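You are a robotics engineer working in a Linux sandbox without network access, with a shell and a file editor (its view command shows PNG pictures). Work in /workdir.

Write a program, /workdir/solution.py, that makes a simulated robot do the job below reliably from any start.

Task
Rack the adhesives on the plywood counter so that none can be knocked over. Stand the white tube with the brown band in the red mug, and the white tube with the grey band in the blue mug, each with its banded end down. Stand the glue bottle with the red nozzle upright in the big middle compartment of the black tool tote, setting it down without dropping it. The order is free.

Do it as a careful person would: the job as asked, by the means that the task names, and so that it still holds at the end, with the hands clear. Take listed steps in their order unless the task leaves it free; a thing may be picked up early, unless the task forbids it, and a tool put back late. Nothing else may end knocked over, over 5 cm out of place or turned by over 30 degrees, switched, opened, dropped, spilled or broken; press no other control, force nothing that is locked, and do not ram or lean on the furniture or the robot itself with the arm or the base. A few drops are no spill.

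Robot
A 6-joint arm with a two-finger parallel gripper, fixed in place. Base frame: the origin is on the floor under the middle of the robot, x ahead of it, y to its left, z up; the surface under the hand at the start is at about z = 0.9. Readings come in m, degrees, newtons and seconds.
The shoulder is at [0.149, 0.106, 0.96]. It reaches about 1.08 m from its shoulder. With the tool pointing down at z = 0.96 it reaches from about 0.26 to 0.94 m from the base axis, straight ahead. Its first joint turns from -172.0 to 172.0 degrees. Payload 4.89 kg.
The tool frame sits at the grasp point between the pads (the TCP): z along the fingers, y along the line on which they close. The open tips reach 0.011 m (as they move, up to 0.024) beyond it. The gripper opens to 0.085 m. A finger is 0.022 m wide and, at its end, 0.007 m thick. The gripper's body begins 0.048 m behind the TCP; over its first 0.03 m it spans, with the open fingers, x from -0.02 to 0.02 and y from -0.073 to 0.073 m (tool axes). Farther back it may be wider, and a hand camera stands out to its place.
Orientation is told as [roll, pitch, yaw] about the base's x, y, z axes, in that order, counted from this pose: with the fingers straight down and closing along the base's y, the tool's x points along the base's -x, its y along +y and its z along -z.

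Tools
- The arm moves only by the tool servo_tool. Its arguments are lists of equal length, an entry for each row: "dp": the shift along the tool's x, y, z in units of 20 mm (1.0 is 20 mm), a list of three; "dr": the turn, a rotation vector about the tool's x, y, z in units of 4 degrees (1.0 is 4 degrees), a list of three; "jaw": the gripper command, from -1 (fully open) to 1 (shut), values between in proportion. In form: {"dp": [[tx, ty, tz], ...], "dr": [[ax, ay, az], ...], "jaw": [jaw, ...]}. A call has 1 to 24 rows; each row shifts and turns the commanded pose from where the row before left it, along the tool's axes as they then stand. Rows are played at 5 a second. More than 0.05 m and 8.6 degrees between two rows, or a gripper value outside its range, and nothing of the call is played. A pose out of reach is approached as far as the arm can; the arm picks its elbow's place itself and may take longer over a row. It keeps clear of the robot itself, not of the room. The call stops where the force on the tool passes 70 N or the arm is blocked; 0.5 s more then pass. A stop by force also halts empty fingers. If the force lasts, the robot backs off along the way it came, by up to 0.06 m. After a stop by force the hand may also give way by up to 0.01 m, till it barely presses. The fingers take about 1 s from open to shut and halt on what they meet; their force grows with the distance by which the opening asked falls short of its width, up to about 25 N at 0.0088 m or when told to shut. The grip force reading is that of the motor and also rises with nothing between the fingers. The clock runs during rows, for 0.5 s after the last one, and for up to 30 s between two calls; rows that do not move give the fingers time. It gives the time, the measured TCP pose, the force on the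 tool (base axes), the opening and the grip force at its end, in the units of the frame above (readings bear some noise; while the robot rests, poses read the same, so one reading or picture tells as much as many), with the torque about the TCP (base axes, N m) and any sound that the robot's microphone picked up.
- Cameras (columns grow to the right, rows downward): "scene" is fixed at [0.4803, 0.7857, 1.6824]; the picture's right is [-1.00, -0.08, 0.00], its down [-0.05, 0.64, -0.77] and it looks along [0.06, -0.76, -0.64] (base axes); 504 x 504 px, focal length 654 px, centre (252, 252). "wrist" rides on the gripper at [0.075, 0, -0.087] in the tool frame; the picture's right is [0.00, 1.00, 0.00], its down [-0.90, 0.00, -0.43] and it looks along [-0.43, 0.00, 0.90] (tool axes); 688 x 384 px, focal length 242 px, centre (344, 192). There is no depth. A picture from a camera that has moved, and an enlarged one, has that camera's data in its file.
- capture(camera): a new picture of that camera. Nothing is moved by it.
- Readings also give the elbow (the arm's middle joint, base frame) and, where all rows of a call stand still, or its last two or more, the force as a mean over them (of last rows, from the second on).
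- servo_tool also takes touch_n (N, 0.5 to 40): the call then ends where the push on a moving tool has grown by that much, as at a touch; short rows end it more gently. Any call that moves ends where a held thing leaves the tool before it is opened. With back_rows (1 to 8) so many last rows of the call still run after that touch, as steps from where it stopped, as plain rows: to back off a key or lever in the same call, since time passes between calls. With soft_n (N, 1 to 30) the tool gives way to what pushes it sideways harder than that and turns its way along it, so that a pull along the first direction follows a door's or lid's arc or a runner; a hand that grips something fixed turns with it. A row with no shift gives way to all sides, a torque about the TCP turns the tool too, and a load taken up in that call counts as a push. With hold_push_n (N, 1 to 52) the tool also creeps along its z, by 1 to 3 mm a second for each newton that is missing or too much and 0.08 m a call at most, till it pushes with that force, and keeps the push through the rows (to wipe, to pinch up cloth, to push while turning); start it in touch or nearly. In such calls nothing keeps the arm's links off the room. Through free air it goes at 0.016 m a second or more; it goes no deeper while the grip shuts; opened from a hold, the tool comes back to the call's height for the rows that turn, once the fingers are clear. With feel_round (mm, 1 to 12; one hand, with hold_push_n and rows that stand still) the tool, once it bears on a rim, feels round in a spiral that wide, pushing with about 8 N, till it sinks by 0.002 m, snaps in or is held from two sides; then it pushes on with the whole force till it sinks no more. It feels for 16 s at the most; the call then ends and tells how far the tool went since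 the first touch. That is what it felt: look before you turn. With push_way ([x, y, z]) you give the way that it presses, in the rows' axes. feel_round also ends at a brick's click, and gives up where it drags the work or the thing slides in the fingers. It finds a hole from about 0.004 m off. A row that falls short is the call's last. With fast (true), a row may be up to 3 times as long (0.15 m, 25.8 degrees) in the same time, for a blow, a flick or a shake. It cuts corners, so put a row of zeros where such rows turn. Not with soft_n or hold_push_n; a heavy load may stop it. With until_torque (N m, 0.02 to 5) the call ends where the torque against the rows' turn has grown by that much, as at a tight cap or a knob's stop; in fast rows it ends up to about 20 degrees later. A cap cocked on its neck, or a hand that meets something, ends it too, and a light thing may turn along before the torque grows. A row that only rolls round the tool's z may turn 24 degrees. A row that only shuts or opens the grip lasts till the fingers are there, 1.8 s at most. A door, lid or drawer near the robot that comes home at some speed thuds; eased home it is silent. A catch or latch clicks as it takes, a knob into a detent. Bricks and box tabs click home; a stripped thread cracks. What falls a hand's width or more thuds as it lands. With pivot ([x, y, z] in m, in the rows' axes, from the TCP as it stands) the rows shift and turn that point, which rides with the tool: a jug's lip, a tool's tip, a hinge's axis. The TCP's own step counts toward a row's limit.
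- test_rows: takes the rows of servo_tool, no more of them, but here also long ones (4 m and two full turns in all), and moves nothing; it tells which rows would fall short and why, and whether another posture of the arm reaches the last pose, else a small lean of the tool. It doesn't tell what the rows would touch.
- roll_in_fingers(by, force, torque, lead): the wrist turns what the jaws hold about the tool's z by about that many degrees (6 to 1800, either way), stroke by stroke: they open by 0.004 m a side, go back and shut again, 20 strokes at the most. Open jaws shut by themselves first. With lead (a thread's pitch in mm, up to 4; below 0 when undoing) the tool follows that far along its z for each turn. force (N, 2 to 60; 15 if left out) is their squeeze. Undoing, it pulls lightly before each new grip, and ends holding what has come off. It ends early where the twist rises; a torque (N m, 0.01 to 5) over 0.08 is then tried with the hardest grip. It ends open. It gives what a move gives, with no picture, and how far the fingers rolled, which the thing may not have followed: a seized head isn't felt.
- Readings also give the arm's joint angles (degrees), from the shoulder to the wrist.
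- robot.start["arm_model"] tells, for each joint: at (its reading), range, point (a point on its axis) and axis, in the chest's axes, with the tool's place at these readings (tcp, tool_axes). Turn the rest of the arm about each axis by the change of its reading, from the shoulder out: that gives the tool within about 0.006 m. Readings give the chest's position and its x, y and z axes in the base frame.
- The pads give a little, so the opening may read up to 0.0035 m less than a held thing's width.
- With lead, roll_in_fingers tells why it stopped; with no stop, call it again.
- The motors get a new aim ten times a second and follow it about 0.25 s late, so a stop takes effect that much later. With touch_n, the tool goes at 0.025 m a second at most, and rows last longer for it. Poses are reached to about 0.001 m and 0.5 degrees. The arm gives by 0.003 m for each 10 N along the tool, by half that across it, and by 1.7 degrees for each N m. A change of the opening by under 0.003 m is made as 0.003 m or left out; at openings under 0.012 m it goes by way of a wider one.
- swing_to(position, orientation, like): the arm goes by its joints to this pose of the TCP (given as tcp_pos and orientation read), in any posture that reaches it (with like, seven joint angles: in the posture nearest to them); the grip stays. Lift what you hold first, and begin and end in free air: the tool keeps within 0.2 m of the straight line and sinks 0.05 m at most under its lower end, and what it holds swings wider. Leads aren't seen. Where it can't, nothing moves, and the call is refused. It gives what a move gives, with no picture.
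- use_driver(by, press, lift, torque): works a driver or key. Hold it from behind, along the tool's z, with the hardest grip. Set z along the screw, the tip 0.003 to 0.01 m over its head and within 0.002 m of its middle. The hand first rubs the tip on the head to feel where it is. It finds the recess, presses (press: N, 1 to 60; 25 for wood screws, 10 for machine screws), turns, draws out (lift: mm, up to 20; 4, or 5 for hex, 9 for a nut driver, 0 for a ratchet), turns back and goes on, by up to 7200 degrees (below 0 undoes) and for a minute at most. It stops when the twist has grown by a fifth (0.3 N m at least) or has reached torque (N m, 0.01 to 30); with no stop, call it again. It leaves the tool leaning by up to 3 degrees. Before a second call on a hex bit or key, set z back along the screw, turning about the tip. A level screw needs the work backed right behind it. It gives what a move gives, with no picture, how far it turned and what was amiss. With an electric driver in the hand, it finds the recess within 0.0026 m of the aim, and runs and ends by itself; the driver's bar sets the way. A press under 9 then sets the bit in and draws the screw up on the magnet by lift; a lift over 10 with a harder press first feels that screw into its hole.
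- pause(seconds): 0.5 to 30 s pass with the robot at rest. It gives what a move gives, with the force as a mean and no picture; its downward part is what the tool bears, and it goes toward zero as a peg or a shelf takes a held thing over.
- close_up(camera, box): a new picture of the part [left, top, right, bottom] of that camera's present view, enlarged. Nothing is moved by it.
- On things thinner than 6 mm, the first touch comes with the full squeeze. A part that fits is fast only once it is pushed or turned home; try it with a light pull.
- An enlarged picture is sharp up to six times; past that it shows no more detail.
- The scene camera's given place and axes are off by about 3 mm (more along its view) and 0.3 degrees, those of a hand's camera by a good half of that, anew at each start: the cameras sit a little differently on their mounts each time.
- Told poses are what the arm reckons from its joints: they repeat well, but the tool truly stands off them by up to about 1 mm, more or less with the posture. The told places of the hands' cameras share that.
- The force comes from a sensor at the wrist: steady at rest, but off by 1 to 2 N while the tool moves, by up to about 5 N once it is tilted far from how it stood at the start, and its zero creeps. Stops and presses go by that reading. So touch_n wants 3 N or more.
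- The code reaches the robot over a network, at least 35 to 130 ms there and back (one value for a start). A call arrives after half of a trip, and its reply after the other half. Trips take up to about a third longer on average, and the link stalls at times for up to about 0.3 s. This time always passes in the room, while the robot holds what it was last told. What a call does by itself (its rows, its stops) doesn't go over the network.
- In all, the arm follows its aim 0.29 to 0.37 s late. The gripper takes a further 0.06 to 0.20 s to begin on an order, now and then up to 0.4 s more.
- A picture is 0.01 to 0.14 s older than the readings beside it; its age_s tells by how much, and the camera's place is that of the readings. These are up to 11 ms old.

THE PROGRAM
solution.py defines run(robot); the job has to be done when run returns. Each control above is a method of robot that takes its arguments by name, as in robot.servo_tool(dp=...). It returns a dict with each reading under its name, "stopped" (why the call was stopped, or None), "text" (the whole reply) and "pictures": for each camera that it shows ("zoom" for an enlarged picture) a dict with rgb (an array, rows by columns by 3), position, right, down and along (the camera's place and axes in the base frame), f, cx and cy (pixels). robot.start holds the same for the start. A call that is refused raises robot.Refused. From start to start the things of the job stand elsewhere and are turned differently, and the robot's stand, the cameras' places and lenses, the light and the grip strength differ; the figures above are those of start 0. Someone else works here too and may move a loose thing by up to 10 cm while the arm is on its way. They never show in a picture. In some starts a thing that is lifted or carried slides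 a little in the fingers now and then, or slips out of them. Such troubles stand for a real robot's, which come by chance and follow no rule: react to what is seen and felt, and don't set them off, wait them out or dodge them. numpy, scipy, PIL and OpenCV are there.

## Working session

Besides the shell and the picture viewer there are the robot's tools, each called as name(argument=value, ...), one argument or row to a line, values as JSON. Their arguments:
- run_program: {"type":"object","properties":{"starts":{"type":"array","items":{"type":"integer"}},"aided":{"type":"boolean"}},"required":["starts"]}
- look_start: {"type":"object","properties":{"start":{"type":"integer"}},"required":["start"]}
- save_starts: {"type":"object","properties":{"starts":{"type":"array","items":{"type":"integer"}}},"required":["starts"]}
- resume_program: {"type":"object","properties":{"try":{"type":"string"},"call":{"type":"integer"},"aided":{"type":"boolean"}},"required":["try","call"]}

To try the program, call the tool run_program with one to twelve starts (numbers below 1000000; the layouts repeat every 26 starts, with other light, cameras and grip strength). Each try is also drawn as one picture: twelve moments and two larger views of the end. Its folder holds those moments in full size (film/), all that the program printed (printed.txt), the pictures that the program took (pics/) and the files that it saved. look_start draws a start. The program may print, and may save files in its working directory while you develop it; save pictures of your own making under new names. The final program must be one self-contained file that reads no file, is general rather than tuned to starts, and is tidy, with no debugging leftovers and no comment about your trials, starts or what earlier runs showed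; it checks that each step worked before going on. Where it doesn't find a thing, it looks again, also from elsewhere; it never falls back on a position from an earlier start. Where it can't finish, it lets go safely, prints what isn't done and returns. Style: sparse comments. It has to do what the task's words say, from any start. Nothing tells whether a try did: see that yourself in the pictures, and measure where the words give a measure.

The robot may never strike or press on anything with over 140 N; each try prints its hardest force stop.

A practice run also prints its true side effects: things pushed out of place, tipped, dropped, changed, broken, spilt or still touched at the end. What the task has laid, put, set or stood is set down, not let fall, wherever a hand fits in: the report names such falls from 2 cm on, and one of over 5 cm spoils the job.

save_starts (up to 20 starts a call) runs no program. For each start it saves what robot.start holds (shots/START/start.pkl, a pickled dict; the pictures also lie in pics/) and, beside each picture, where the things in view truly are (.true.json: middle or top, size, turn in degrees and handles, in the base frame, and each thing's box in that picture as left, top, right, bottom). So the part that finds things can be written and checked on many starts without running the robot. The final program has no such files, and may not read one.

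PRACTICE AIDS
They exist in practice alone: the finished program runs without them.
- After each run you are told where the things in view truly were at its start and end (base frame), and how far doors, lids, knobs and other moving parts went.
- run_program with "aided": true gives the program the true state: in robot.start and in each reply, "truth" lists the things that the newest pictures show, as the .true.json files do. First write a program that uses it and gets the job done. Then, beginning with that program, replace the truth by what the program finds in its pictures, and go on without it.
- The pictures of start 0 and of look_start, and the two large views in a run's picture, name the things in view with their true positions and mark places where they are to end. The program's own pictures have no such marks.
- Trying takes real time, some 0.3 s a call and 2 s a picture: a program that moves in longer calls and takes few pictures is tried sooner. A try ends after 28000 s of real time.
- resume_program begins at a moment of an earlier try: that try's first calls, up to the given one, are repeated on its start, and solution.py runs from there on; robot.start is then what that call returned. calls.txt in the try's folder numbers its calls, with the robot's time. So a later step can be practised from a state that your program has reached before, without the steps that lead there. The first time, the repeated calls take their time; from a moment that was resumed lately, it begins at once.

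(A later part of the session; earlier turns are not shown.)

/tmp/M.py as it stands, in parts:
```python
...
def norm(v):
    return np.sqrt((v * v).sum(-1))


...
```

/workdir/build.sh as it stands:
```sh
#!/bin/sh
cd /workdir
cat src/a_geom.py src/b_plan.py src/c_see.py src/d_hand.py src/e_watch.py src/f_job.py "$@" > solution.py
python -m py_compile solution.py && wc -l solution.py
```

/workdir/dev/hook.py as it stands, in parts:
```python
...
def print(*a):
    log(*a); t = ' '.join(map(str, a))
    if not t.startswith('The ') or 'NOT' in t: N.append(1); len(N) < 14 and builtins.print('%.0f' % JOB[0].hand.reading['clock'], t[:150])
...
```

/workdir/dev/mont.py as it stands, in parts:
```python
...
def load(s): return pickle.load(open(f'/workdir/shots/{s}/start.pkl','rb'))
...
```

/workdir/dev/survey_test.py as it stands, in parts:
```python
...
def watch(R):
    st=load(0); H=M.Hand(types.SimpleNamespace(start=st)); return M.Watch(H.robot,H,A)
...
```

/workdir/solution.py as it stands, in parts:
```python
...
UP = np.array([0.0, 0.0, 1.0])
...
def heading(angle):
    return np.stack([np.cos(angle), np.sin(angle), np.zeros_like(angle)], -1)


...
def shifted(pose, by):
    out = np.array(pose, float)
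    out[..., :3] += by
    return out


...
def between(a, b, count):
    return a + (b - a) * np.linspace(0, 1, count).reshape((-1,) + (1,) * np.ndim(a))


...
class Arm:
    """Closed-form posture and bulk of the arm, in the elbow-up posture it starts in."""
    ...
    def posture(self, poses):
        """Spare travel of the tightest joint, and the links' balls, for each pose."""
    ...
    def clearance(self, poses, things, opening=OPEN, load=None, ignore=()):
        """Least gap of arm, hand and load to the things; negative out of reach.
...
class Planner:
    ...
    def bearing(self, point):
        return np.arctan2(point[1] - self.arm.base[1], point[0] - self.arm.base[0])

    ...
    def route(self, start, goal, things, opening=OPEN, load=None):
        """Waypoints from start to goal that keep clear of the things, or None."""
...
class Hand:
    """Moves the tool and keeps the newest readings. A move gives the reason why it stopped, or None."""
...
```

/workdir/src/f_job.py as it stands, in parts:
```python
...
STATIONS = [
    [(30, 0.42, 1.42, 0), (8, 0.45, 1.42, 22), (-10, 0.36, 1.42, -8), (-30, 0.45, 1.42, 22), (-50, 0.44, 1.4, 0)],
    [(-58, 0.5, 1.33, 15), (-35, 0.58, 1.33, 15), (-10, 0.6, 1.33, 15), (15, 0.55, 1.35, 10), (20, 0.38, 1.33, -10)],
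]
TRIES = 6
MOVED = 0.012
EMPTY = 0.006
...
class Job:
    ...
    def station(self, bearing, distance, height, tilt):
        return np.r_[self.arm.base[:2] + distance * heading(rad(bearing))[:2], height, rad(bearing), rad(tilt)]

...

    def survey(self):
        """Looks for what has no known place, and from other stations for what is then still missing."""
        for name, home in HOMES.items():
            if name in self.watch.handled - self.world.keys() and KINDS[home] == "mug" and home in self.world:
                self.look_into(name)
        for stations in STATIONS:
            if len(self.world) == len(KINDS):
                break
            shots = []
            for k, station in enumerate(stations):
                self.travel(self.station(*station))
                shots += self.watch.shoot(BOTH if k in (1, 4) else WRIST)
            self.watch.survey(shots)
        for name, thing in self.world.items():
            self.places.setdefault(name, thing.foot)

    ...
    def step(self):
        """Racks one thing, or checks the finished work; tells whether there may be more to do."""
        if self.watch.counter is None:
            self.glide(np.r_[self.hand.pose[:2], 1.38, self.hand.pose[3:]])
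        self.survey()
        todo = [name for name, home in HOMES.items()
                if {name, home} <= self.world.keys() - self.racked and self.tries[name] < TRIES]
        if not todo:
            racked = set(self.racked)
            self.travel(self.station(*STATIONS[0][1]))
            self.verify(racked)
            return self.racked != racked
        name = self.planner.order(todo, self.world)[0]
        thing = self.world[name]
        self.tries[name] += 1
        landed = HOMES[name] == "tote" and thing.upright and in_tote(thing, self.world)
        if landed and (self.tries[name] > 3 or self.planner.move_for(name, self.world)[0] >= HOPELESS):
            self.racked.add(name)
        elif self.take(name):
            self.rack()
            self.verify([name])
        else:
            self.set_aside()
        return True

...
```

View /workdir/shots/543/pics/000_scene.png

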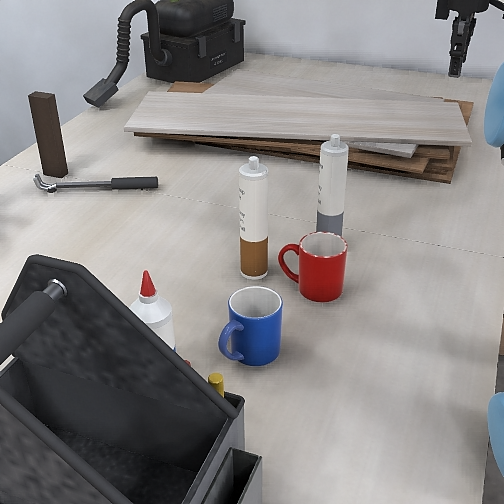

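```bash
cd /workdir; python - <<'E'
import pickle,glob,numpy as np,sys
sys.path.insert(0,'.')
import solution as M
np.set_printoptions(precision=3,suppress=True,linewidth=160)
rows=[]
for n in sorted(int(p.split('/')[1]) for p in glob.glob('shots/*/start.pkl')):
    s=pickle.load(open(f'shots/{n}/start.pkl','rb'))
    A=M.Arm(s)
    class R: start=s
    p=M.Hand(R).pose
    up=p.copy(); up[2]=1.38
    rel=p[:2]-A.base[:2]
    rows.append([n,n%26,*p[:3],np.degrees(np.arctan2(rel[1],rel[0])),np.hypot(*rel),*A.clearance(np.array([p,up]),[]),np.degrees(A.posture(up)[0])])
rows=np.array(rows)
print(rows[np.argsort(rows[:,6])][[0,1,2,*range(-10,0)]])
print(rows[np.argsort(rows[:,5])][[*range(8),*range(-6,0)]])
print(rows[np.argsort(rows[:,4])][[*range(6),-1]])
print(rows[np.argsort(rows[:,8])][:6])
E
```

```text
[[2005.       3.       0.386    0.036    1.311    6.28     0.328    0.074    0.071   39.462]
 [  17.      17.       0.388    0.017    1.288    2.932    0.328    0.077    0.071   39.657]
 [2030.       2.       0.385    0.049    1.293    8.485    0.329    0.075    0.071   39.614]
 [   5.       5.       0.486   -0.279    1.24   -33.219    0.509    0.065    0.068   27.613]
 [2034.       6.       0.484   -0.283    1.221  -33.734    0.51     0.066    0.068   27.369]
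 [2010.       8.       0.467   -0.311    1.209  -37.385    0.512    0.066    0.065   26.89 ]
 [  35.       9.       0.456   -0.325    1.206  -39.398    0.513    0.066    0.063   26.588]
 [  33.       7.       0.445   -0.34     1.268  -41.466    0.514    0.06     0.06    26.488]
 [2011.       9.       0.438   -0.35     1.222  -42.843    0.515    0.063    0.059   26.135]
 [  18.      18.       0.43    -0.36     1.271  -44.215    0.516    0.058    0.057   26.   ]
 [  30.       4.       0.347   -0.439    1.247  -56.816    0.525    0.047    0.043   23.391]
 [2020.      18.       0.383   -0.521    1.186  -58.171    0.613    0.045   -0.028  -15.344]
 [ 543.      23.       0.422   -0.651    1.186  -60.944    0.745    0.101   -0.073  -41.482]]
[[ 543.      23.       0.422   -0.651    1.186  -60.944    0.745    0.101   -0.073  -41.482]
 [2020.      18.       0.383   -0.521    1.186  -58.171    0.613    0.045   -0.028  -15.344]
 [  30.       4.       0.347   -0.439    1.247  -56.816    0.525    0.047    0.043   23.391]
 [  34.       8.       0.325   -0.393    1.222  -56.065    0.474    0.043    0.032   22.475]
 [2054.       0.       0.342   -0.408    1.293  -55.339    0.496    0.041    0.042   23.984]
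 [2032.       4.       0.345   -0.401    1.266  -54.548    0.492    0.043    0.042   24.658]
 [2039.      11.       0.32    -0.35     1.276  -53.417    0.436    0.034    0.029   23.68 ]
 [2018.      16.       0.352   -0.318    1.309  -47.432    0.432    0.043    0.04    29.467]
 [2008.       6.       0.316    0.225    1.253   41.255    0.341    0.048    0.034   43.275]
 [2016.      14.       0.376    0.289    1.236   42.492    0.428    0.031    0.064   41.573]
 [2029.       1.       0.376    0.289    1.24    42.539    0.428    0.031    0.064   41.592]
 [  14.      14.       0.422    0.335    1.216   42.822    0.493    0.061    0.123   30.851]
 [  37.      11.       0.306    0.239    1.3     44.161    0.343    0.036    0.031   43.766]
 [   9.       9.       0.354    0.315    1.27    46.917    0.431    0.033    0.066   41.117]]
[[2020.      18.       0.383   -0.521    1.186  -58.171    0.613    0.045   -0.028  -15.344]
 [ 543.      23.       0.422   -0.651    1.186  -60.944    0.745    0.101   -0.073  -41.482]
 [  35.       9.       0.456   -0.325    1.206  -39.398    0.513    0.066    0.063   26.588]
 [   4.       4.       0.504   -0.246    1.206  -29.021    0.507    0.068    0.073   27.87 ]
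 [2000.      24.       0.441    0.132    1.208   19.14     0.403    0.06     0.058   44.749]
 [2010.       8.       0.467   -0.311    1.209  -37.385    0.512    0.066    0.065   26.89 ]
 [2057.       3.       0.436    0.093    1.312   13.946    0.387    0.063    0.059   46.635]]
[[ 543.      23.       0.422   -0.651    1.186  -60.944    0.745    0.101   -0.073  -41.482]
 [2020.      18.       0.383   -0.521    1.186  -58.171    0.613    0.045   -0.028  -15.344]
 [2039.      11.       0.32    -0.35     1.276  -53.417    0.436    0.034    0.029   23.68 ]
 [  37.      11.       0.306    0.239    1.3     44.161    0.343    0.036    0.031   43.766]
 [  34.       8.       0.325   -0.393    1.222  -56.065    0.474    0.043    0.032   22.475]
 [2008.       6.       0.316    0.225    1.253   41.255    0.341    0.048    0.034   43.275]]
```

```bash
cd /workdir && python - <<'E'
import re
p='src/f_job.py'
s=open(p).read()
s=s.replace('''TRIES = 6
''','''HIGH = 1.38
TRIES = 6
''')
s=s.replace('''    def survey(self):
        """Looks for what has no known place, and from''','''    def rise(self):
        """Takes the hand above everything on the counter, drawing it in as far as the arm's reach demands."""
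        for height in (self.hand.pose[2] + 0.05, HIGH):
            pose = self.hand.pose
            pulls = np.arange(0, 0.4, 0.01)[:, None] * heading(self.planner.bearing(pose))
            ends = shifted([pose] * len(pulls), (height - pose[2]) * UP - pulls)
            self.glide(ends[np.argmax(np.minimum(self.arm.clearance(ends, []), 0.015))])

    def survey(self):
        """Looks for what has no known place, and from''')
s=s.replace('''        if self.watch.counter is None:
            self.glide(np.r_[self.hand.pose[:2], 1.38, self.hand.pose[3:]])
''','''        if not self.world and self.hand.pose[2] < HIGH - 0.05:
            self.rise()
''')
open(p,'w').write(s)
E
./build.sh; cat > dev/rise_test.py <<'E'
import pickle,glob,numpy as np,sys
sys.path.insert(0,'/workdir')
import solution as M
np.set_printoptions(precision=3,suppress=True,linewidth=160)
s=pickle.load(open('/workdir/shots/0/start.pkl','rb'))
class H:
    width=0.085
    def glide(self,g,step=0.03): self.path.append(g); self.pose=g
def trial(p):
    J=M.Job.__new__(M.Job); J.arm=M.Arm(s); J.planner=M.Planner(J.arm); J.hand=H(); J.hand.pose=p; J.hand.path=[p]; J.load=None
    if p[2]<M.HIGH-0.05: J.rise()
    way=J.planner.route(J.hand.pose,J.station(*M.STATIONS[0][0]),[])
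    if way is None: return None
    path=np.array(J.hand.path+list(way))
    P=np.concatenate([M.between(a,b,15) for a,b in zip(path,path[1:])])
    return J.arm.clearance(P,[]).min(), np.array(way)[:,2].min(), np.hypot(*(J.hand.pose-p)[:2]), np.hypot(*(J.hand.path[min(1,len(J.hand.path)-1)]-p)[:2])
R=[]
for f in glob.glob('/workdir/shots/*/start.pkl'):
    t=pickle.load(open(f,'rb')); R.append(trial(np.r_[t['tcp_pos'],0,0]))
    if R[-1] is None or R[-1][2]>0: print(f,R[-1])
R=np.array(R); print(R.min(0),R.max(0))
A=M.Arm(s)
for b in (-75,-60,-40,0,40,60,75):
    for r in (0.33,0.45,0.6,0.72,0.8):
        for z in (1.15,1.19,1.3):
            p=np.r_[A.base[:2]+r*M.heading(np.radians(b))[:2],z,0,0]
            c=A.clearance(p,[])
            if c<-0.02: continue
            t=trial(p)
            if t is None or t[0]<min(0.01,c-0.002) or t[1]<1.33: print(b,r,z,round(float(c),3),None if t is None else np.array(t))
E
python dev/rise_test.py
```

```text
1571 solution.py
/workdir/shots/2020/start.pkl (np.float64(0.04464105459016237), np.float64(1.42), np.float64(0.030000000000000002), np.float64(0.0))
/workdir/shots/543/start.pkl (np.float64(0.062275442722373835), np.float64(1.42), np.float64(0.16), np.float64(0.010000000000000054))
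[0.029 1.367 0.    0.   ] [0.069 1.42  0.16  0.01 ]
-75 0.33 1.15 -0.018 [-0.042  1.402  0.03   0.   ]
-75 0.33 1.19 -0.019 [-0.123  1.364  0.47   0.1  ]
-75 0.45 1.15 0.026 [-0.021  1.42   0.09   0.   ]
-75 0.45 1.19 0.01 [-0.022  1.42   0.09   0.   ]
-75 0.45 1.3 -0.015 [-0.022  1.42   0.1    0.1  ]
-60 0.33 1.15 0.035 [0.003 1.42  0.    0.   ]
-60 0.33 1.19 0.016 [0.002 1.42  0.    0.   ]
```

run_program(
  starts=[543,2020],
)

```text
start 543: the program ran to its end; ended at 207 s after 135 calls; force stops 0; side effects: none; picture: runs/027_start543/film.png
truly, at the start (base frame, m): panel bond cartridge middle [0.687, -0.241, 1.014], turned 26.0 degrees; mug middle [0.579, -0.231, 0.947], turned 6.0 degrees; silicone cartridge middle [0.586, -0.372, 1.014], turned 9.0 degrees; mug middle [0.618, -0.031, 0.947], turned 69.0 degrees; glue bottle middle [0.732, 0.049, 0.992], turned -4.0 degrees
truly, at the end (base frame, m): panel bond cartridge middle [0.562, -0.233, 1.021], turned 22.0 degrees; mug middle [0.579, -0.231, 0.947], turned 6.0 degrees; silicone cartridge middle [0.615, -0.053, 1.021], turned 39.0 degrees; mug middle [0.618, -0.031, 0.947], turned 69.0 degrees; glue bottle middle [0.606, 0.276, 1.0], turned -17.0 degrees; tool tote top [0.655, 0.279, 0.908], turned 0.0 degrees
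The brown tube is in the red mug.
The grey tube is in the blue mug.
The glue bottle is in the tote.

start 2020: the program ran to its end; ended at 200 s after 137 calls; force stops 0; side effects: none; picture: runs/027_start2020/film.png
truly, at the start (base frame, m): panel bond cartridge middle [0.307, -0.318, 1.014], turned -107.0 degrees; mug middle [0.344, -0.047, 0.947], turned 74.0 degrees; silicone cartridge middle [0.573, -0.316, 1.014], turned 147.0 degrees; mug middle [0.827, -0.218, 0.947], turned -161.0 degrees; glue bottle middle [1.002, -0.113, 0.992], turned -176.0 degrees; tool tote top [0.655, 0.279, 0.908], turned 0.0 degrees
truly, at the end (base frame, m): panel bond cartridge middle [0.341, -0.066, 1.021], turned -67.0 degrees; mug middle [0.344, -0.047, 0.947], turned 74.0 degrees; silicone cartridge middle [0.843, -0.211, 1.021], turned 164.0 degrees; mug middle [0.827, -0.218, 0.947], turned -161.0 degrees; glue bottle middle [0.606, 0.278, 1.0], turned -169.0 degrees; tool tote top [0.655, 0.279, 0.908], turned 0.0 degrees
truly, parts that move: first clamp pad slides from 0 (shut) to 12 (open) mm: 0 at the start, 0 to 0 on the way, 0 at the end; first clamp jaw slides from 0 (shut) to 70 (open) mm: 0 at the start, 0 to 0 on the way, 0 at the end
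The brown tube is in the red mug.
The grey tube is in the blue mug.
The glue bottle is in the tote.
```

run_program(
  starts=[544,545,546,547,548,549,550,551,552,553,554,555],
)

```text
start 544: the program ran to its end; ended at 211 s after 135 calls; force stops 0; side effects: none; picture: runs/028_start544/film.png
truly, at the start (base frame, m): panel bond cartridge middle [0.386, -0.069, 1.014], turned 136.0 degrees; mug middle [0.559, 0.032, 0.947], turned -174.0 degrees; silicone cartridge middle [0.872, -0.276, 1.014], turned -38.0 degrees; mug middle [0.797, 0.017, 0.947], turned 29.0 degrees; glue bottle middle [0.868, -0.185, 0.992], turned 58.0 degrees; nut driver middle [0.63, 0.169, 0.983], turned 0.0 degrees; nut driver middle [0.67, 0.169, 0.987], turned 0.0 degrees
truly, at the end (base frame, m): panel bond cartridge middle [0.577, 0.037, 1.021], turned 151.0 degrees; mug middle [0.559, 0.032, 0.947], turned -174.0 degrees; silicone cartridge middle [0.779, 0.008, 1.021], turned -9.0 degrees; mug middle [0.797, 0.017, 0.947], turned 29.0 degrees; glue bottle middle [0.654, 0.281, 1.0], turned 72.0 degrees; tool tote top [0.705, 0.279, 0.908], turned 0.0 degrees
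The brown tube is in the red mug.
The grey tube is in the blue mug.
The glue bottle is in the tote.

start 545: the program ran to its end; ended at 67 s after 77 calls; force stops 0; side effects: none; picture: runs/028_start545/film.png
truly, at the start (base frame, m): panel bond cartridge middle [0.435, -0.4, 1.014], turned 172.0 degrees; mug middle [0.639, -0.047, 0.947], turned -157.0 degrees; silicone cartridge middle [0.672, -0.215, 1.014], turned -131.0 degrees; mug middle [0.87, 0.003, 0.947], turned 161.0 degrees; glue bottle middle [0.869, -0.168, 0.992], turned -157.0 degrees; tool tote top [0.705, 0.279, 0.908], turned 0.0 degrees
truly, at the end (base frame, m): panel bond cartridge middle [0.435, -0.4, 1.014], turned 172.0 degrees; mug middle [0.639, -0.047, 0.947], turned -157.0 degrees; silicone cartridge middle [0.672, -0.215, 1.014], turned -131.0 degrees; mug middle [0.87, 0.003, 0.947], turned 161.0 degrees; glue bottle middle [0.869, -0.168, 0.992], turned -157.0 degrees; tool tote top [0.705, 0.279, 0.908], turned 0.0 degrees
Starting over: the arm fell short.
Starting over: the arm fell short.
Starting over: the arm fell short.
Starting over: the arm fell short.
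Starting over: the arm fell short.
Starting over: the arm fell short.
Starting over: the arm fell short.
Starting over: the arm fell short.
Starting over: the arm fell short.
Starting over: the arm fell short.
Starting over: the arm fell short.
Starting over: the arm fell short.
Starting over: the arm fell short.
Starting over: the arm fell short.
Starting over: the arm fell short.
Starting over: the arm fell short.
Starting over: the arm fell short.
Starting over: the arm fell short.
Starting over: the arm fell short.
Starting over: the arm fell short.
The brown tube is NOT in the red mug.
The grey tube is NOT in the blue mug.
The glue bottle is NOT in the tote.

start 546: the program ran to its end; ended at 199 s after 136 calls; force stops 0; side effects: none; picture: runs/028_start546/film.png
truly, at the start (base frame, m): panel bond cartridge middle [0.514, -0.104, 1.014], turned 76.0 degrees; mug middle [0.341, -0.086, 0.947], turned -152.0 degrees; silicone cartridge middle [0.549, -0.207, 1.014], turned -28.0 degrees; mug middle [0.581, 0.153, 0.947], turned -51.0 degrees; glue bottle middle [0.763, -0.203, 0.992], turned -4.0 degrees; tool tote top [0.655, 0.379, 0.908], turned 0.0 degrees; nut driver middle [0.58, 0.269, 0.983], turned 0.0 degrees; nut driver middle [0.62, 0.269, 0.987], turned 0.0 degrees; nut driver middle [0.7, 0.269, 0.991], turned 0.0 degrees
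truly, at the end (base frame, m): panel bond cartridge middle [0.358, -0.076, 1.021], turned 75.0 degrees; mug middle [0.341, -0.086, 0.947], turned -152.0 degrees; silicone cartridge middle [0.571, 0.168, 1.021], turned 23.0 degrees; mug middle [0.581, 0.153, 0.947], turned -51.0 degrees; glue bottle middle [0.61, 0.381, 1.0], turned 12.0 degrees; tool tote top [0.655, 0.379, 0.908], turned 0.0 degrees
The brown tube is in the red mug.
The grey tube is in the blue mug.
The glue bottle is in the tote.

start 547: the program ran to its end; ended at 209 s after 136 calls; force stops 0; side effects: none; picture: runs/028_start547/film.png
truly, at the start (base frame, m): panel bond cartridge middle [0.521, -0.184, 1.014], turned -99.0 degrees; mug middle [0.61, 0.014, 0.947], turned 174.0 degrees; silicone cartridge middle [0.649, -0.326, 1.014], turned -29.0 degrees; mug middle [0.818, 0.127, 0.947], turned -137.0 degrees; glue bottle middle [0.966, 0.167, 0.992], turned -46.0 degrees; tool tote top [0.755, 0.379, 0.908], turned 0.0 degrees
truly, at the end (base frame, m): panel bond cartridge middle [0.626, 0.01, 1.021], turned -76.0 degrees; mug middle [0.61, 0.014, 0.947], turned 174.0 degrees; silicone cartridge middle [0.83, 0.14, 1.021], turned 10.0 degrees; mug middle [0.818, 0.127, 0.947], turned -137.0 degrees; glue bottle middle [0.708, 0.38, 1.0], turned -97.0 degrees; tool tote top [0.755, 0.379, 0.908], turned 0.0 degrees
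truly, parts that move: first clamp jaw slides from 0 (shut) to 70 (open) mm: 0 at the start, 0 to 0 on the way, 0 at the end; first clamp pad slides from 0 (shut) to 12 (open) mm: 0 at the start, 0 to 0 on the way, 0 at the end
The brown tube is in the red mug.
The grey tube is in the blue mug.
The glue bottle is in the tote.

start 548: the program ran to its end; ended at 201 s after 138 calls; force stops 0; side effects: none; picture: runs/028_start548/film.png
truly, at the start (base frame, m): panel bond cartridge middle [0.339, -0.216, 1.014], turned -26.0 degrees; mug middle [0.385, 0.33, 0.947], turned 77.0 degrees; silicone cartridge middle [0.591, 0.194, 1.014], turned -128.0 degrees; mug middle [0.492, -0.019, 0.947], turned -115.0 degrees; glue bottle middle [1.083, 0.01, 0.992], turned 87.0 degrees
truly, at the end (base frame, m): panel bond cartridge middle [0.381, 0.314, 1.021], turned 56.0 degrees; mug middle [0.385, 0.33, 0.947], turned 77.0 degrees; silicone cartridge middle [0.5, -0.005, 1.021], turned -149.0 degrees; mug middle [0.492, -0.019, 0.947], turned -115.0 degrees; glue bottle middle [0.61, 0.478, 1.0], turned 87.0 degrees
The brown tube is in the red mug.
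The grey tube is in the blue mug.
The glue bottle is in the tote.

start 549: the program ran to its end; ended at 194 s after 137 calls; force stops 0; side effects: none; picture: runs/028_start549/film.png
truly, at the start (base frame, m): panel bond cartridge middle [0.694, -0.079, 1.014], turned -47.0 degrees; mug middle [0.362, -0.14, 0.947], turned 87.0 degrees; silicone cartridge middle [0.489, -0.18, 1.014], turned -45.0 degrees; mug middle [0.876, 0.075, 0.947], turned -25.0 degrees; glue bottle middle [1.124, 0.035, 0.992], turned -131.0 degrees; tool tote top [0.705, 0.329, 0.908], turned 0.0 degrees; nut driver middle [0.63, 0.219, 0.983], turned 0.0 degrees
truly, at the end (base frame, m): panel bond cartridge middle [0.36, -0.161, 1.021], turned -69.0 degrees; mug middle [0.362, -0.14, 0.947], turned 87.0 degrees; silicone cartridge middle [0.859, 0.081, 1.021], turned 3.0 degrees; mug middle [0.876, 0.075, 0.947], turned -25.0 degrees; glue bottle middle [0.657, 0.324, 1.0], turned -143.0 degrees; tool tote top [0.705, 0.329, 0.908], turned 0.0 degrees
truly, parts that move: first clamp jaw slides from 0 (shut) to 70 (open) mm: 0 at the start, 0 to 0 on the way, 0 at the end; first clamp pad slides from 0 (shut) to 12 (open) mm: 0 at the start, 0 to 0 on the way, 0 at the end; first clamp handle turns from 0 (shut) to 1080 (open) degrees: 0 at the start, 0 to 0 on the way, 0 at the end
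The brown tube is in the red mug.
The grey tube is in the blue mug.
The glue bottle is in the tote.

start 550: the program ran to its end; ended at 196 s after 129 calls; force stops 0; side effects: none; picture: runs/028_start550/film.png
truly, at the start (base frame, m): panel bond cartridge middle [0.632, -0.038, 1.014], turned -162.0 degrees; mug middle [0.399, -0.104, 0.947], turned -122.0 degrees; silicone cartridge middle [0.522, -0.301, 1.014], turned 120.0 degrees; mug middle [0.719, -0.177, 0.947], turned 98.0 degrees; glue bottle middle [0.759, 0.034, 0.992], turned 94.0 degrees; tool tote top [0.655, 0.329, 0.908], turned 0.0 degrees
truly, at the end (base frame, m): panel bond cartridge middle [0.409, -0.089, 1.021], turned -173.0 degrees; mug middle [0.399, -0.104, 0.947], turned -122.0 degrees; silicone cartridge middle [0.722, -0.194, 1.021], turned 137.0 degrees; mug middle [0.719, -0.177, 0.947], turned 98.0 degrees; glue bottle middle [0.605, 0.327, 1.0], turned 112.0 degrees; tool tote top [0.655, 0.329, 0.908], turned 0.0 degrees
The brown tube is in the red mug.
The grey tube is in the blue mug.
The glue bottle is in the tote.

start 551: the program ran to its end; ended at 206 s after 133 calls; force stops 0; side effects: none; picture: runs/028_start551/film.png
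truly, at the start (base frame, m): panel bond cartridge middle [0.47, -0.253, 1.014], turned -116.0 degrees; mug middle [0.459, -0.082, 0.947], turned 138.0 degrees; silicone cartridge middle [0.759, 0.022, 1.014], turned -136.0 degrees; mug middle [0.895, -0.073, 0.947], turned 125.0 degrees; glue bottle middle [1.03, -0.193, 0.992], turned -154.0 degrees
truly, at the end (base frame, m): panel bond cartridge middle [0.473, -0.093, 1.021], turned -97.0 degrees; mug middle [0.459, -0.082, 0.947], turned 138.0 degrees; silicone cartridge middle [0.904, -0.088, 1.021], turned -144.0 degrees; mug middle [0.895, -0.073, 0.947], turned 125.0 degrees; glue bottle middle [0.758, 0.33, 1.0], turned -144.0 degrees
The brown tube is in the red mug.
The grey tube is in the blue mug.
The glue bottle is in the tote.

start 552: the program ran to its end; ended at 222 s after 145 calls; force stops 0; side effects: none; picture: runs/028_start552/film.png
truly, at the start (base frame, m): panel bond cartridge middle [0.622, -0.183, 1.014], turned -88.0 degrees; mug middle [0.517, -0.011, 0.947], turned -85.0 degrees; silicone cartridge middle [0.988, -0.12, 1.014], turned -84.0 degrees; mug middle [0.804, 0.002, 0.947], turned 159.0 degrees; glue bottle middle [0.991, -0.05, 0.992], turned 3.0 degrees
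truly, at the end (base frame, m): panel bond cartridge middle [0.515, 0.01, 1.021], turned -70.0 degrees; mug middle [0.517, -0.011, 0.947], turned -85.0 degrees; silicone cartridge middle [0.818, -0.002, 1.021], turned -27.0 degrees; mug middle [0.804, 0.002, 0.947], turned 159.0 degrees; glue bottle middle [0.757, 0.28, 1.0], turned -24.0 degrees
The brown tube is in the red mug.
The grey tube is in the blue mug.
The glue bottle is in the tote.

start 553: the program ran to its end; ended at 225 s after 140 calls; force stops 0; side effects: none; picture: runs/028_start553/film.png
truly, at the start (base frame, m): panel bond cartridge middle [0.466, -0.341, 1.014], turned -154.0 degrees; mug middle [0.486, 0.152, 0.947], turned 60.0 degrees; silicone cartridge middle [0.753, -0.347, 1.014], turned -66.0 degrees; mug middle [0.634, -0.119, 0.947], turned 0.0 degrees; glue bottle middle [0.946, 0.1, 0.992], turned 0.0 degrees
truly, at the end (base frame, m): panel bond cartridge middle [0.478, 0.138, 1.021], turned -96.0 degrees; mug middle [0.486, 0.152, 0.947], turned 60.0 degrees; silicone cartridge middle [0.613, -0.12, 1.021], turned -51.0 degrees; mug middle [0.634, -0.119, 0.947], turned 0.0 degrees; glue bottle middle [0.704, 0.328, 1.0], turned -16.0 degrees; tool tote top [0.755, 0.329, 0.908], turned 0.0 degrees
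truly, parts that move: first clamp jaw slides from 0 (shut) to 70 (open) mm: 0 at the start, 0 to 0 on the way, 0 at the end; first clamp pad slides from 0 (shut) to 12 (open) mm: 0 at the start, 0 to 0 on the way, 0 at the end
The brown tube is in the red mug.
The grey tube is in the blue mug.
The glue bottle is in the tote.

start 554: the program ran to its end; ended at 204 s after 136 calls; force stops 0; side effects: none; picture: runs/028_start554/film.png
truly, at the start (base frame, m): panel bond cartridge middle [0.494, -0.127, 1.014], turned -48.0 degrees; mug middle [0.518, 0.026, 0.947], turned -116.0 degrees; silicone cartridge middle [0.806, -0.271, 1.014], turned -89.0 degrees; mug middle [0.847, -0.114, 0.947], turned 114.0 degrees; glue bottle middle [1.005, 0.06, 0.992], turned -115.0 degrees
truly, at the end (base frame, m): panel bond cartridge middle [0.528, 0.042, 1.021], turned -27.0 degrees; mug middle [0.518, 0.026, 0.947], turned -116.0 degrees; silicone cartridge middle [0.853, -0.129, 1.021], turned -78.0 degrees; mug middle [0.847, -0.114, 0.947], turned 114.0 degrees; glue bottle middle [0.707, 0.327, 1.0], turned -119.0 degrees
truly, parts that move: first clamp jaw slides from 0 (shut) to 70 (open) mm: 0 at the start, 0 to 0 on the way, 0 at the end; first clamp pad slides from 0 (shut) to 12 (open) mm: 0 at the start, 0 to 0 on the way, 0 at the end
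The brown tube is in the red mug.
The grey tube is in the blue mug.
The glue bottle is in the tote.

start 555: the program ran to its end; ended at 206 s after 140 calls; force stops 0; side effects: none; picture: runs/028_start555/film.png
truly, at the start (base frame, m): panel bond cartridge middle [0.622, -0.336, 1.014], turned 2.0 degrees; mug middle [0.446, 0.237, 0.947], turned -170.0 degrees; silicone cartridge middle [0.754, 0.001, 1.014], turned -20.0 degrees; mug middle [0.886, -0.131, 0.947], turned -145.0 degrees; glue bottle middle [1.032, -0.115, 0.992], turned -109.0 degrees; tool tote top [0.755, 0.379, 0.908], turned 0.0 degrees
truly, at the end (base frame, m): panel bond cartridge middle [0.462, 0.24, 1.021], turned 63.0 degrees; mug middle [0.446, 0.237, 0.947], turned -170.0 degrees; silicone cartridge middle [0.9, -0.123, 1.021], turned -29.0 degrees; mug middle [0.886, -0.131, 0.947], turned -145.0 degrees; glue bottle middle [0.705, 0.377, 1.0], turned -143.0 degrees; tool tote top [0.755, 0.379, 0.908], turned 0.0 degrees
The brown tube is in the red mug.
The grey tube is in the blue mug.
The glue bottle is in the tote.
```

View /workdir/runs/028_start545/film.png

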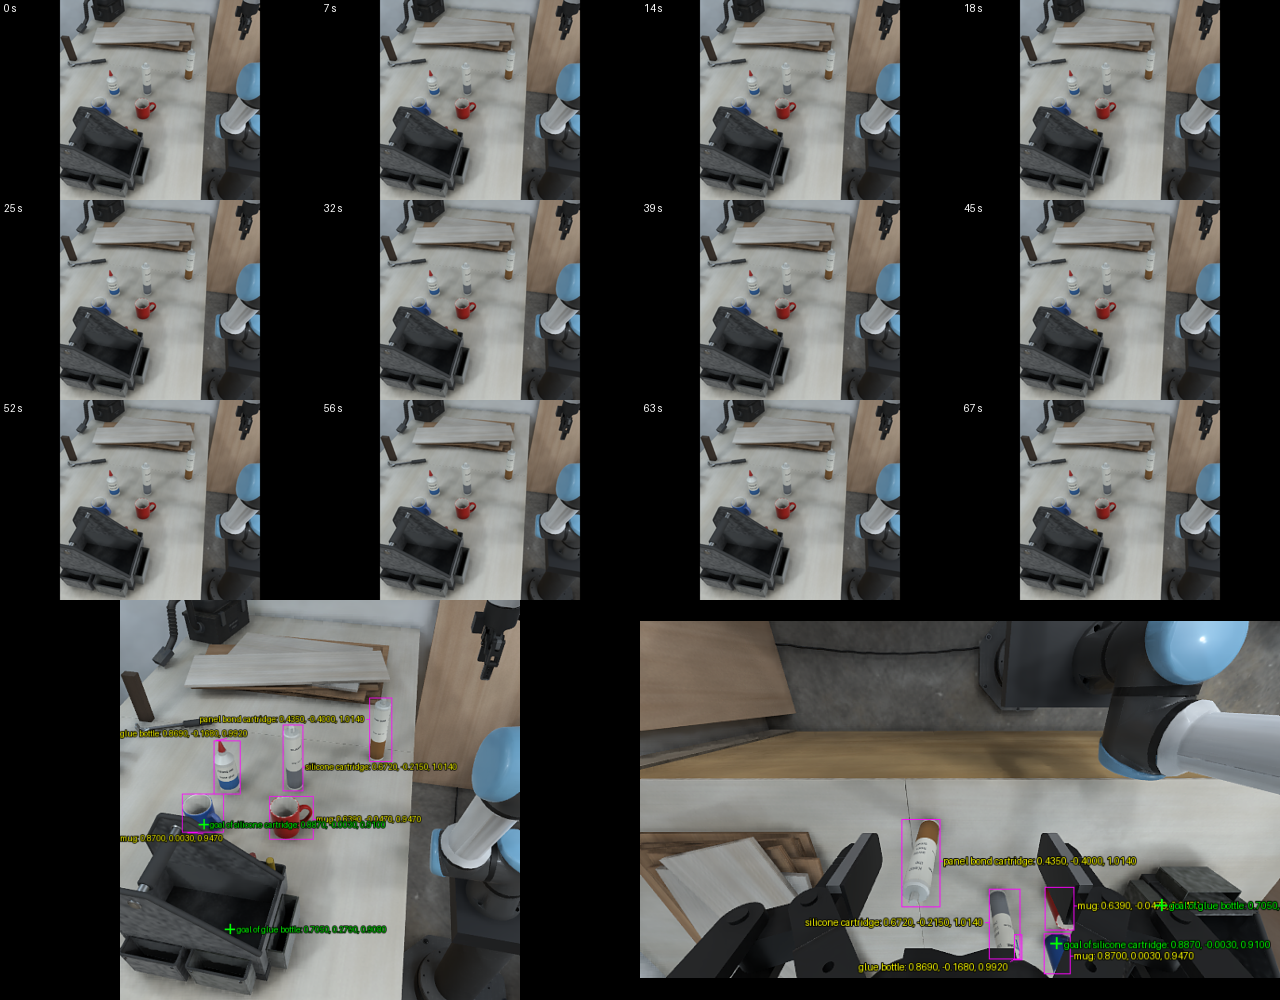

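save_starts(
  starts=[545],
)

```text
shots/545: start.pkl, pics/000_scene.true.json, pics/000_wrist.true.json
```

```bash
cd /workdir && head -12 runs/028_start545/calls.txt; ls runs/028_start545/pics | head; python - <<'E'
import pickle,numpy as np,sys
sys.path.insert(0,'.')
import solution as M
np.set_printoptions(precision=3,suppress=True,linewidth=160)
s=pickle.load(open('shots/545/start.pkl','rb'))
print(s['text']); print({k:v for k,v in s['arm_model'].items()})
A=M.Arm(s); p=np.r_[s['tcp_pos'],0,0]; print(vars(A)); print(A.clearance(p,[]), np.degrees(A.posture(p)[0]))
E
```

```text
1 1.3 s servo_tool
2 3.4 s pause
3 3.6 s capture
4 3.7 s capture
5 4.8 s servo_tool
6 6.9 s pause
7 7.0 s capture
8 7.4 s capture
9 8.5 s servo_tool
10 10.6 s pause
11 10.7 s capture
12 10.8 s capture
000_scene.json
000_scene.png
000_wrist.json
000_wrist.png
003_wrist.json
003_wrist.png
004_scene.json
004_scene.png
007_wrist.json
007_wrist.png
clock: 0.0
tcp_pos: [0.2056, -0.3291, 1.293]
orientation: [-0.1, 0.0, 0.0]
wrist_force: [0.0, 0.0, 0.0]
ft_torque: [0.0, 0.0, 0.0]
grip_width: 0.085
grasp_force: 0.0
joint angles: [-88.0, -16.5, 0.0, 81.2, 64.8, 90.0, -88.0]
elbow: [0.0631, 0.121, 1.3679]
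chest position: [0.0001, 0.0, 0.9601]
chest axes: [[1.0, -0.0002, 0.0], [0.0002, 1.0, 0.0], [0.0, 0.0, 1.0]]
{'at': [-88.0, -16.5, 0.0, 81.23, 64.79, 90.0, -87.98], 'range': [[-170.0, 170.0], [-95.0, 112.0], [0.0, 0.0], [2.0, 164.0], [-66.0, 273.0], [-170.0, 170.0], [-175.0, 175.0]], 'point': [[0.06, 0.0, 0.0], [0.1979, 0.0048, 0.0], [0.1979, 0.0048, 0.0], [0.0628, 0.1209, 0.4075], [0.0751, -0.2334, 0.5748], [0.2021, -0.229, 0.5748], [0.2055, -0.329, 0.4749]], 'axis': [[0.0, 0.0, 1.0], [0.9994, 0.0348, 0.0], [0.0, 0.0, 0.0], [0.9994, 0.0348, 0.0], [-0.9994, -0.0348, 0.0], [-0.0348, 0.9994, -0.0009], [0.0, -0.0009, -1.0]], 'slides': [False, False, False, False, False, False, False], 'tcp': [0.2056, -0.3292, 0.3329], 'tool_axes': [[-1.0, 0.0004, 0.0], [0.0004, 1.0, -0.0009], [0.0, -0.0009, -1.0]]}
{'base': array([0.06, 0.  , 0.96]), 'ranges': array([[-2.967,  2.967],
       [-1.658,  1.955],
       [ 0.035,  2.862],
       [-1.152,  4.765],
       [-2.967,  2.967],
       [-3.054,  3.054]]), 'upper_side': np.float64(0.13798429999999995), 'fore_side': np.float64(0.007005639999999996), 'wrist_side': np.float64(0.13404554), 'upper': np.float64(0.4250085366157617), 'fore': np.float64(0.3920064650353808), 'wrist': np.float64(0.10004410062599998), 'hand': np.float64(0.24199018)}
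-0.005664757094647331 6.979480611176574
```

```bash
cd /workdir && cp solution.py dev/final_v3.py && cat > solution.py <<'E'
import numpy as np
def run(robot):
    def t(name,*moves):
        dp=[]
        for m in moves:
            m=np.array(m,float); n=int(np.ceil(np.linalg.norm(m)/0.02))
            dp+= [(m*[-1,1,-1]/n/0.02).tolist()]*n
        r=robot.test_rows(dp=dp,dr=[[0,0,0]]*len(dp),jaw=[-1]*len(dp))
        print(name,len(dp),r['text'][:330].replace('\n',' | '))
    t('up',[0,0,0.09]); t('fwd up',[0.15,0.03,0.087]); t('back',[-0.1,0,0]); t('in',[-0.04,0.09,0.0]); t('in up',[-0.12,0.27,0.05])
E
python - <<'E'
import pickle,numpy as np,sys
sys.path.insert(0,'/workdir/dev')
import final_v3 as M
np.set_printoptions(precision=3,suppress=True,linewidth=160)
s=pickle.load(open('/workdir/shots/545/start.pkl','rb'))
A=M.Arm(s); p=np.r_[s['tcp_pos'],0,0]; P=M.Planner(A)
pulls = np.arange(0, 0.4, 0.01)[:, None] * M.heading(P.bearing(p))
ends = M.shifted([p] * len(pulls), 0.05 * M.UP - pulls)
c=A.clearance(ends,[]); print(c, np.argmax(np.minimum(c,0.015)))
E
```

```text
[ 0.001  0.001  0.002  0.004  0.006  0.006  0.008  0.01   0.014 -0.003 -0.005 -0.007 -0.01  -0.013 -0.016 -0.02  -0.024 -0.029 -0.035 -0.042 -0.05  -0.061
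 -0.079 -0.108 -0.108 -0.108 -0.108 -0.108 -0.108 -0.108 -0.108 -0.108 -0.108 -0.108 -0.108 -0.108 -0.096 -0.091 -0.086 -0.081] 8
```

run_program(
  starts=[545],
  aided=true,
)

```text
start 545: the program ran to its end; ended at 1 s after 5 calls; force stops 0; side effects: none; picture: runs/030_start545/film.png
truly, at the start (base frame, m): panel bond cartridge middle [0.435, -0.4, 1.014], turned 172.0 degrees; mug middle [0.639, -0.047, 0.947], turned -157.0 degrees; silicone cartridge middle [0.672, -0.215, 1.014], turned -131.0 degrees; mug middle [0.87, 0.003, 0.947], turned 161.0 degrees; glue bottle middle [0.869, -0.168, 0.992], turned -157.0 degrees; tool tote top [0.705, 0.279, 0.908], turned 0.0 degrees
truly, at the end (base frame, m): panel bond cartridge middle [0.435, -0.4, 1.014], turned 172.0 degrees; mug middle [0.639, -0.047, 0.947], turned -157.0 degrees; silicone cartridge middle [0.672, -0.215, 1.014], turned -131.0 degrees; mug middle [0.87, 0.003, 0.947], turned 161.0 degrees; glue bottle middle [0.869, -0.168, 0.992], turned -157.0 degrees; tool tote top [0.705, 0.279, 0.908], turned 0.0 degrees
up 5 would fall short: row 1, 2, 3, 4, 5 (row 1: the arm would meet the robot's body; short by 0.012 m and 0.0 degrees; no clear posture reaches the last pose from here; it does with the tool turned by [-11.0, 11.0, 0.0] degrees about the base axes)
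fwd up 9 every row is in reach
back 5 would fall short: row 1, 2, 3, 4, 5 (row 1: the arm would meet the robot's body; short by 0.016 m and 0.0 degrees; no clear posture reaches the last pose from here; it does with the tool turned by [-21.0, 21.0, 0.0] degrees about the base axes)
in 5 would fall short: row 1, 2, 3, 4, 5 (row 1: the arm would meet the robot's body; short by 0.01 m and 0.0 degrees; no clear posture reaches the last pose from here; it does with the tool turned by [-15.0, 0.0, 0.0] degrees about the base axes)
in up 15 would fall short: row 1, 2, 3, 4, 5, 6, 7, 8, 9, 10, 11, 12, 13, 14, 15 (row 1: the arm would meet the robot's body; short by 0.013 m and 0.0 degrees; no clear posture reaches the last pose from here; it does with the tool turned by [0.0, 30.0, 0.0] degrees about the base axes)
```

save_starts(
  starts=[2060,2061,2062,2063,2064,2065,2066,2067,2068,2069,2070,2071,2072,2073,2074,2075,2076,2077,2078,2079],
)

```text
shots/2060: start.pkl, pics/000_scene.true.json, pics/000_wrist.true.json
shots/2061: start.pkl, pics/000_scene.true.json, pics/000_wrist.true.json
shots/2062: start.pkl, pics/000_scene.true.json, pics/000_wrist.true.json
shots/2063: start.pkl, pics/000_scene.true.json, pics/000_wrist.true.json
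shots/2064: start.pkl, pics/000_scene.true.json, pics/000_wrist.true.json
shots/2065: start.pkl, pics/000_scene.true.json, pics/000_wrist.true.json
shots/2066: start.pkl, pics/000_scene.true.json, pics/000_wrist.true.json
shots/2067: start.pkl, pics/000_scene.true.json, pics/000_wrist.true.json
shots/2068: start.pkl, pics/000_scene.true.json, pics/000_wrist.true.json
shots/2069: start.pkl, pics/000_scene.true.json, pics/000_wrist.true.json
shots/2070: start.pkl, pics/000_scene.true.json, pics/000_wrist.true.json
shots/2071: start.pkl, pics/000_scene.true.json, pics/000_wrist.true.json
shots/2072: start.pkl, pics/000_scene.true.json, pics/000_wrist.true.json
shots/2073: start.pkl, pics/000_scene.true.json, pics/000_wrist.true.json
shots/2074: start.pkl, pics/000_scene.true.json, pics/000_wrist.true.json
shots/2075: start.pkl, pics/000_scene.true.json, pics/000_wrist.true.json
shots/2076: start.pkl, pics/000_scene.true.json, pics/000_wrist.true.json
shots/2077: start.pkl, pics/000_scene.true.json, pics/000_wrist.true.json
shots/2078: start.pkl, pics/000_scene.true.json, pics/000_wrist.true.json
shots/2079: start.pkl, pics/000_scene.true.json, pics/000_wrist.true.json
```

save_starts(
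  starts=[2080,2081,2082,2083,2084,2085,2086,2087,2088,2089,2090,2091,2092,2093,2094,2095,2096,2097,2098,2099],
)

```text
shots/2080: start.pkl, pics/000_scene.true.json, pics/000_wrist.true.json
shots/2081: start.pkl, pics/000_scene.true.json, pics/000_wrist.true.json
shots/2082: start.pkl, pics/000_scene.true.json, pics/000_wrist.true.json
shots/2083: start.pkl, pics/000_scene.true.json, pics/000_wrist.true.json
shots/2084: start.pkl, pics/000_scene.true.json, pics/000_wrist.true.json
shots/2085: start.pkl, pics/000_scene.true.json, pics/000_wrist.true.json
shots/2086: start.pkl, pics/000_scene.true.json, pics/000_wrist.true.json
shots/2087: start.pkl, pics/000_scene.true.json, pics/000_wrist.true.json
shots/2088: start.pkl, pics/000_scene.true.json, pics/000_wrist.true.json
shots/2089: start.pkl, pics/000_scene.true.json, pics/000_wrist.true.json
shots/2090: start.pkl, pics/000_scene.true.json, pics/000_wrist.true.json
shots/2091: start.pkl, pics/000_scene.true.json, pics/000_wrist.true.json
shots/2092: start.pkl, pics/000_scene.true.json, pics/000_wrist.true.json
shots/2093: start.pkl, pics/000_scene.true.json, pics/000_wrist.true.json
shots/2094: start.pkl, pics/000_scene.true.json, pics/000_wrist.true.json
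shots/2095: start.pkl, pics/000_scene.true.json, pics/000_wrist.true.json
shots/2096: start.pkl, pics/000_scene.true.json, pics/000_wrist.true.json
shots/2097: start.pkl, pics/000_scene.true.json, pics/000_wrist.true.json
shots/2098: start.pkl, pics/000_scene.true.json, pics/000_wrist.true.json
shots/2099: start.pkl, pics/000_scene.true.json, pics/000_wrist.true.json
```

save_starts(
  starts=[2100,2101,2102,2103,2104,2105,2106,2107,2108,2109,2110,2111,2112,2113,2114,2115,2116,2117,2118,2119],
)

```text
shots/2100: start.pkl, pics/000_scene.true.json, pics/000_wrist.true.json
shots/2101: start.pkl, pics/000_scene.true.json, pics/000_wrist.true.json
shots/2102: start.pkl, pics/000_scene.true.json, pics/000_wrist.true.json
shots/2103: start.pkl, pics/000_scene.true.json, pics/000_wrist.true.json
shots/2104: start.pkl, pics/000_scene.true.json, pics/000_wrist.true.json
shots/2105: start.pkl, pics/000_scene.true.json, pics/000_wrist.true.json
shots/2106: start.pkl, pics/000_scene.true.json, pics/000_wrist.true.json
shots/2107: start.pkl, pics/000_scene.true.json, pics/000_wrist.true.json
shots/2108: start.pkl, pics/000_scene.true.json, pics/000_wrist.true.json
shots/2109: start.pkl, pics/000_scene.true.json, pics/000_wrist.true.json
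shots/2110: start.pkl, pics/000_scene.true.json, pics/000_wrist.true.json
shots/2111: start.pkl, pics/000_scene.true.json, pics/000_wrist.true.json
shots/2112: start.pkl, pics/000_scene.true.json, pics/000_wrist.true.json
shots/2113: start.pkl, pics/000_scene.true.json, pics/000_wrist.true.json
shots/2114: start.pkl, pics/000_scene.true.json, pics/000_wrist.true.json
shots/2115: start.pkl, pics/000_scene.true.json, pics/000_wrist.true.json
shots/2116: start.pkl, pics/000_scene.true.json, pics/000_wrist.true.json
shots/2117: start.pkl, pics/000_scene.true.json, pics/000_wrist.true.json
shots/2118: start.pkl, pics/000_scene.true.json, pics/000_wrist.true.json
shots/2119: start.pkl, pics/000_scene.true.json, pics/000_wrist.true.json
```

save_starts(
  starts=[2120,2121,2122,2123,2124,2125,2126,2127,2128,2129,2130,2131,2132,2133,2134,2135,2136,2137,2138,2139],
)

```text
shots/2120: start.pkl, pics/000_scene.true.json, pics/000_wrist.true.json
shots/2121: start.pkl, pics/000_scene.true.json, pics/000_wrist.true.json
shots/2122: start.pkl, pics/000_scene.true.json, pics/000_wrist.true.json
shots/2123: start.pkl, pics/000_scene.true.json, pics/000_wrist.true.json
shots/2124: start.pkl, pics/000_scene.true.json, pics/000_wrist.true.json
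shots/2125: start.pkl, pics/000_scene.true.json, pics/000_wrist.true.json
shots/2126: start.pkl, pics/000_scene.true.json, pics/000_wrist.true.json
shots/2127: start.pkl, pics/000_scene.true.json, pics/000_wrist.true.json
shots/2128: start.pkl, pics/000_scene.true.json, pics/000_wrist.true.json
shots/2129: start.pkl, pics/000_scene.true.json, pics/000_wrist.true.json
shots/2130: start.pkl, pics/000_scene.true.json, pics/000_wrist.true.json
shots/2131: start.pkl, pics/000_scene.true.json, pics/000_wrist.true.json
shots/2132: start.pkl, pics/000_scene.true.json, pics/000_wrist.true.json
shots/2133: start.pkl, pics/000_scene.true.json, pics/000_wrist.true.json
shots/2134: start.pkl, pics/000_scene.true.json, pics/000_wrist.true.json
shots/2135: start.pkl, pics/000_scene.true.json, pics/000_wrist.true.json
shots/2136: start.pkl, pics/000_scene.true.json, pics/000_wrist.true.json
shots/2137: start.pkl, pics/000_scene.true.json, pics/000_wrist.true.json
shots/2138: start.pkl, pics/000_scene.true.json, pics/000_wrist.true.json
shots/2139: start.pkl, pics/000_scene.true.json, pics/000_wrist.true.json
```

save_starts(
  starts=[2140,2141,2142,2143,2144,2145,2146,2147,2148,2149,2150,2151,2152,2153,2154,2155,2156,2157,2158,2159],
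)

```text
shots/2140: start.pkl, pics/000_scene.true.json, pics/000_wrist.true.json
shots/2141: start.pkl, pics/000_scene.true.json, pics/000_wrist.true.json
shots/2142: start.pkl, pics/000_scene.true.json, pics/000_wrist.true.json
shots/2143: start.pkl, pics/000_scene.true.json, pics/000_wrist.true.json
shots/2144: start.pkl, pics/000_scene.true.json, pics/000_wrist.true.json
shots/2145: start.pkl, pics/000_scene.true.json, pics/000_wrist.true.json
shots/2146: start.pkl, pics/000_scene.true.json, pics/000_wrist.true.json
shots/2147: start.pkl, pics/000_scene.true.json, pics/000_wrist.true.json
shots/2148: start.pkl, pics/000_scene.true.json, pics/000_wrist.true.json
shots/2149: start.pkl, pics/000_scene.true.json, pics/000_wrist.true.json
shots/2150: start.pkl, pics/000_scene.true.json, pics/000_wrist.true.json
shots/2151: start.pkl, pics/000_scene.true.json, pics/000_wrist.true.json
shots/2152: start.pkl, pics/000_scene.true.json, pics/000_wrist.true.json
shots/2153: start.pkl, pics/000_scene.true.json, pics/000_wrist.true.json
shots/2154: start.pkl, pics/000_scene.true.json, pics/000_wrist.true.json
shots/2155: start.pkl, pics/000_scene.true.json, pics/000_wrist.true.json
shots/2156: start.pkl, pics/000_scene.true.json, pics/000_wrist.true.json
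shots/2157: start.pkl, pics/000_scene.true.json, pics/000_wrist.true.json
shots/2158: start.pkl, pics/000_scene.true.json, pics/000_wrist.true.json
shots/2159: start.pkl, pics/000_scene.true.json, pics/000_wrist.true.json
```

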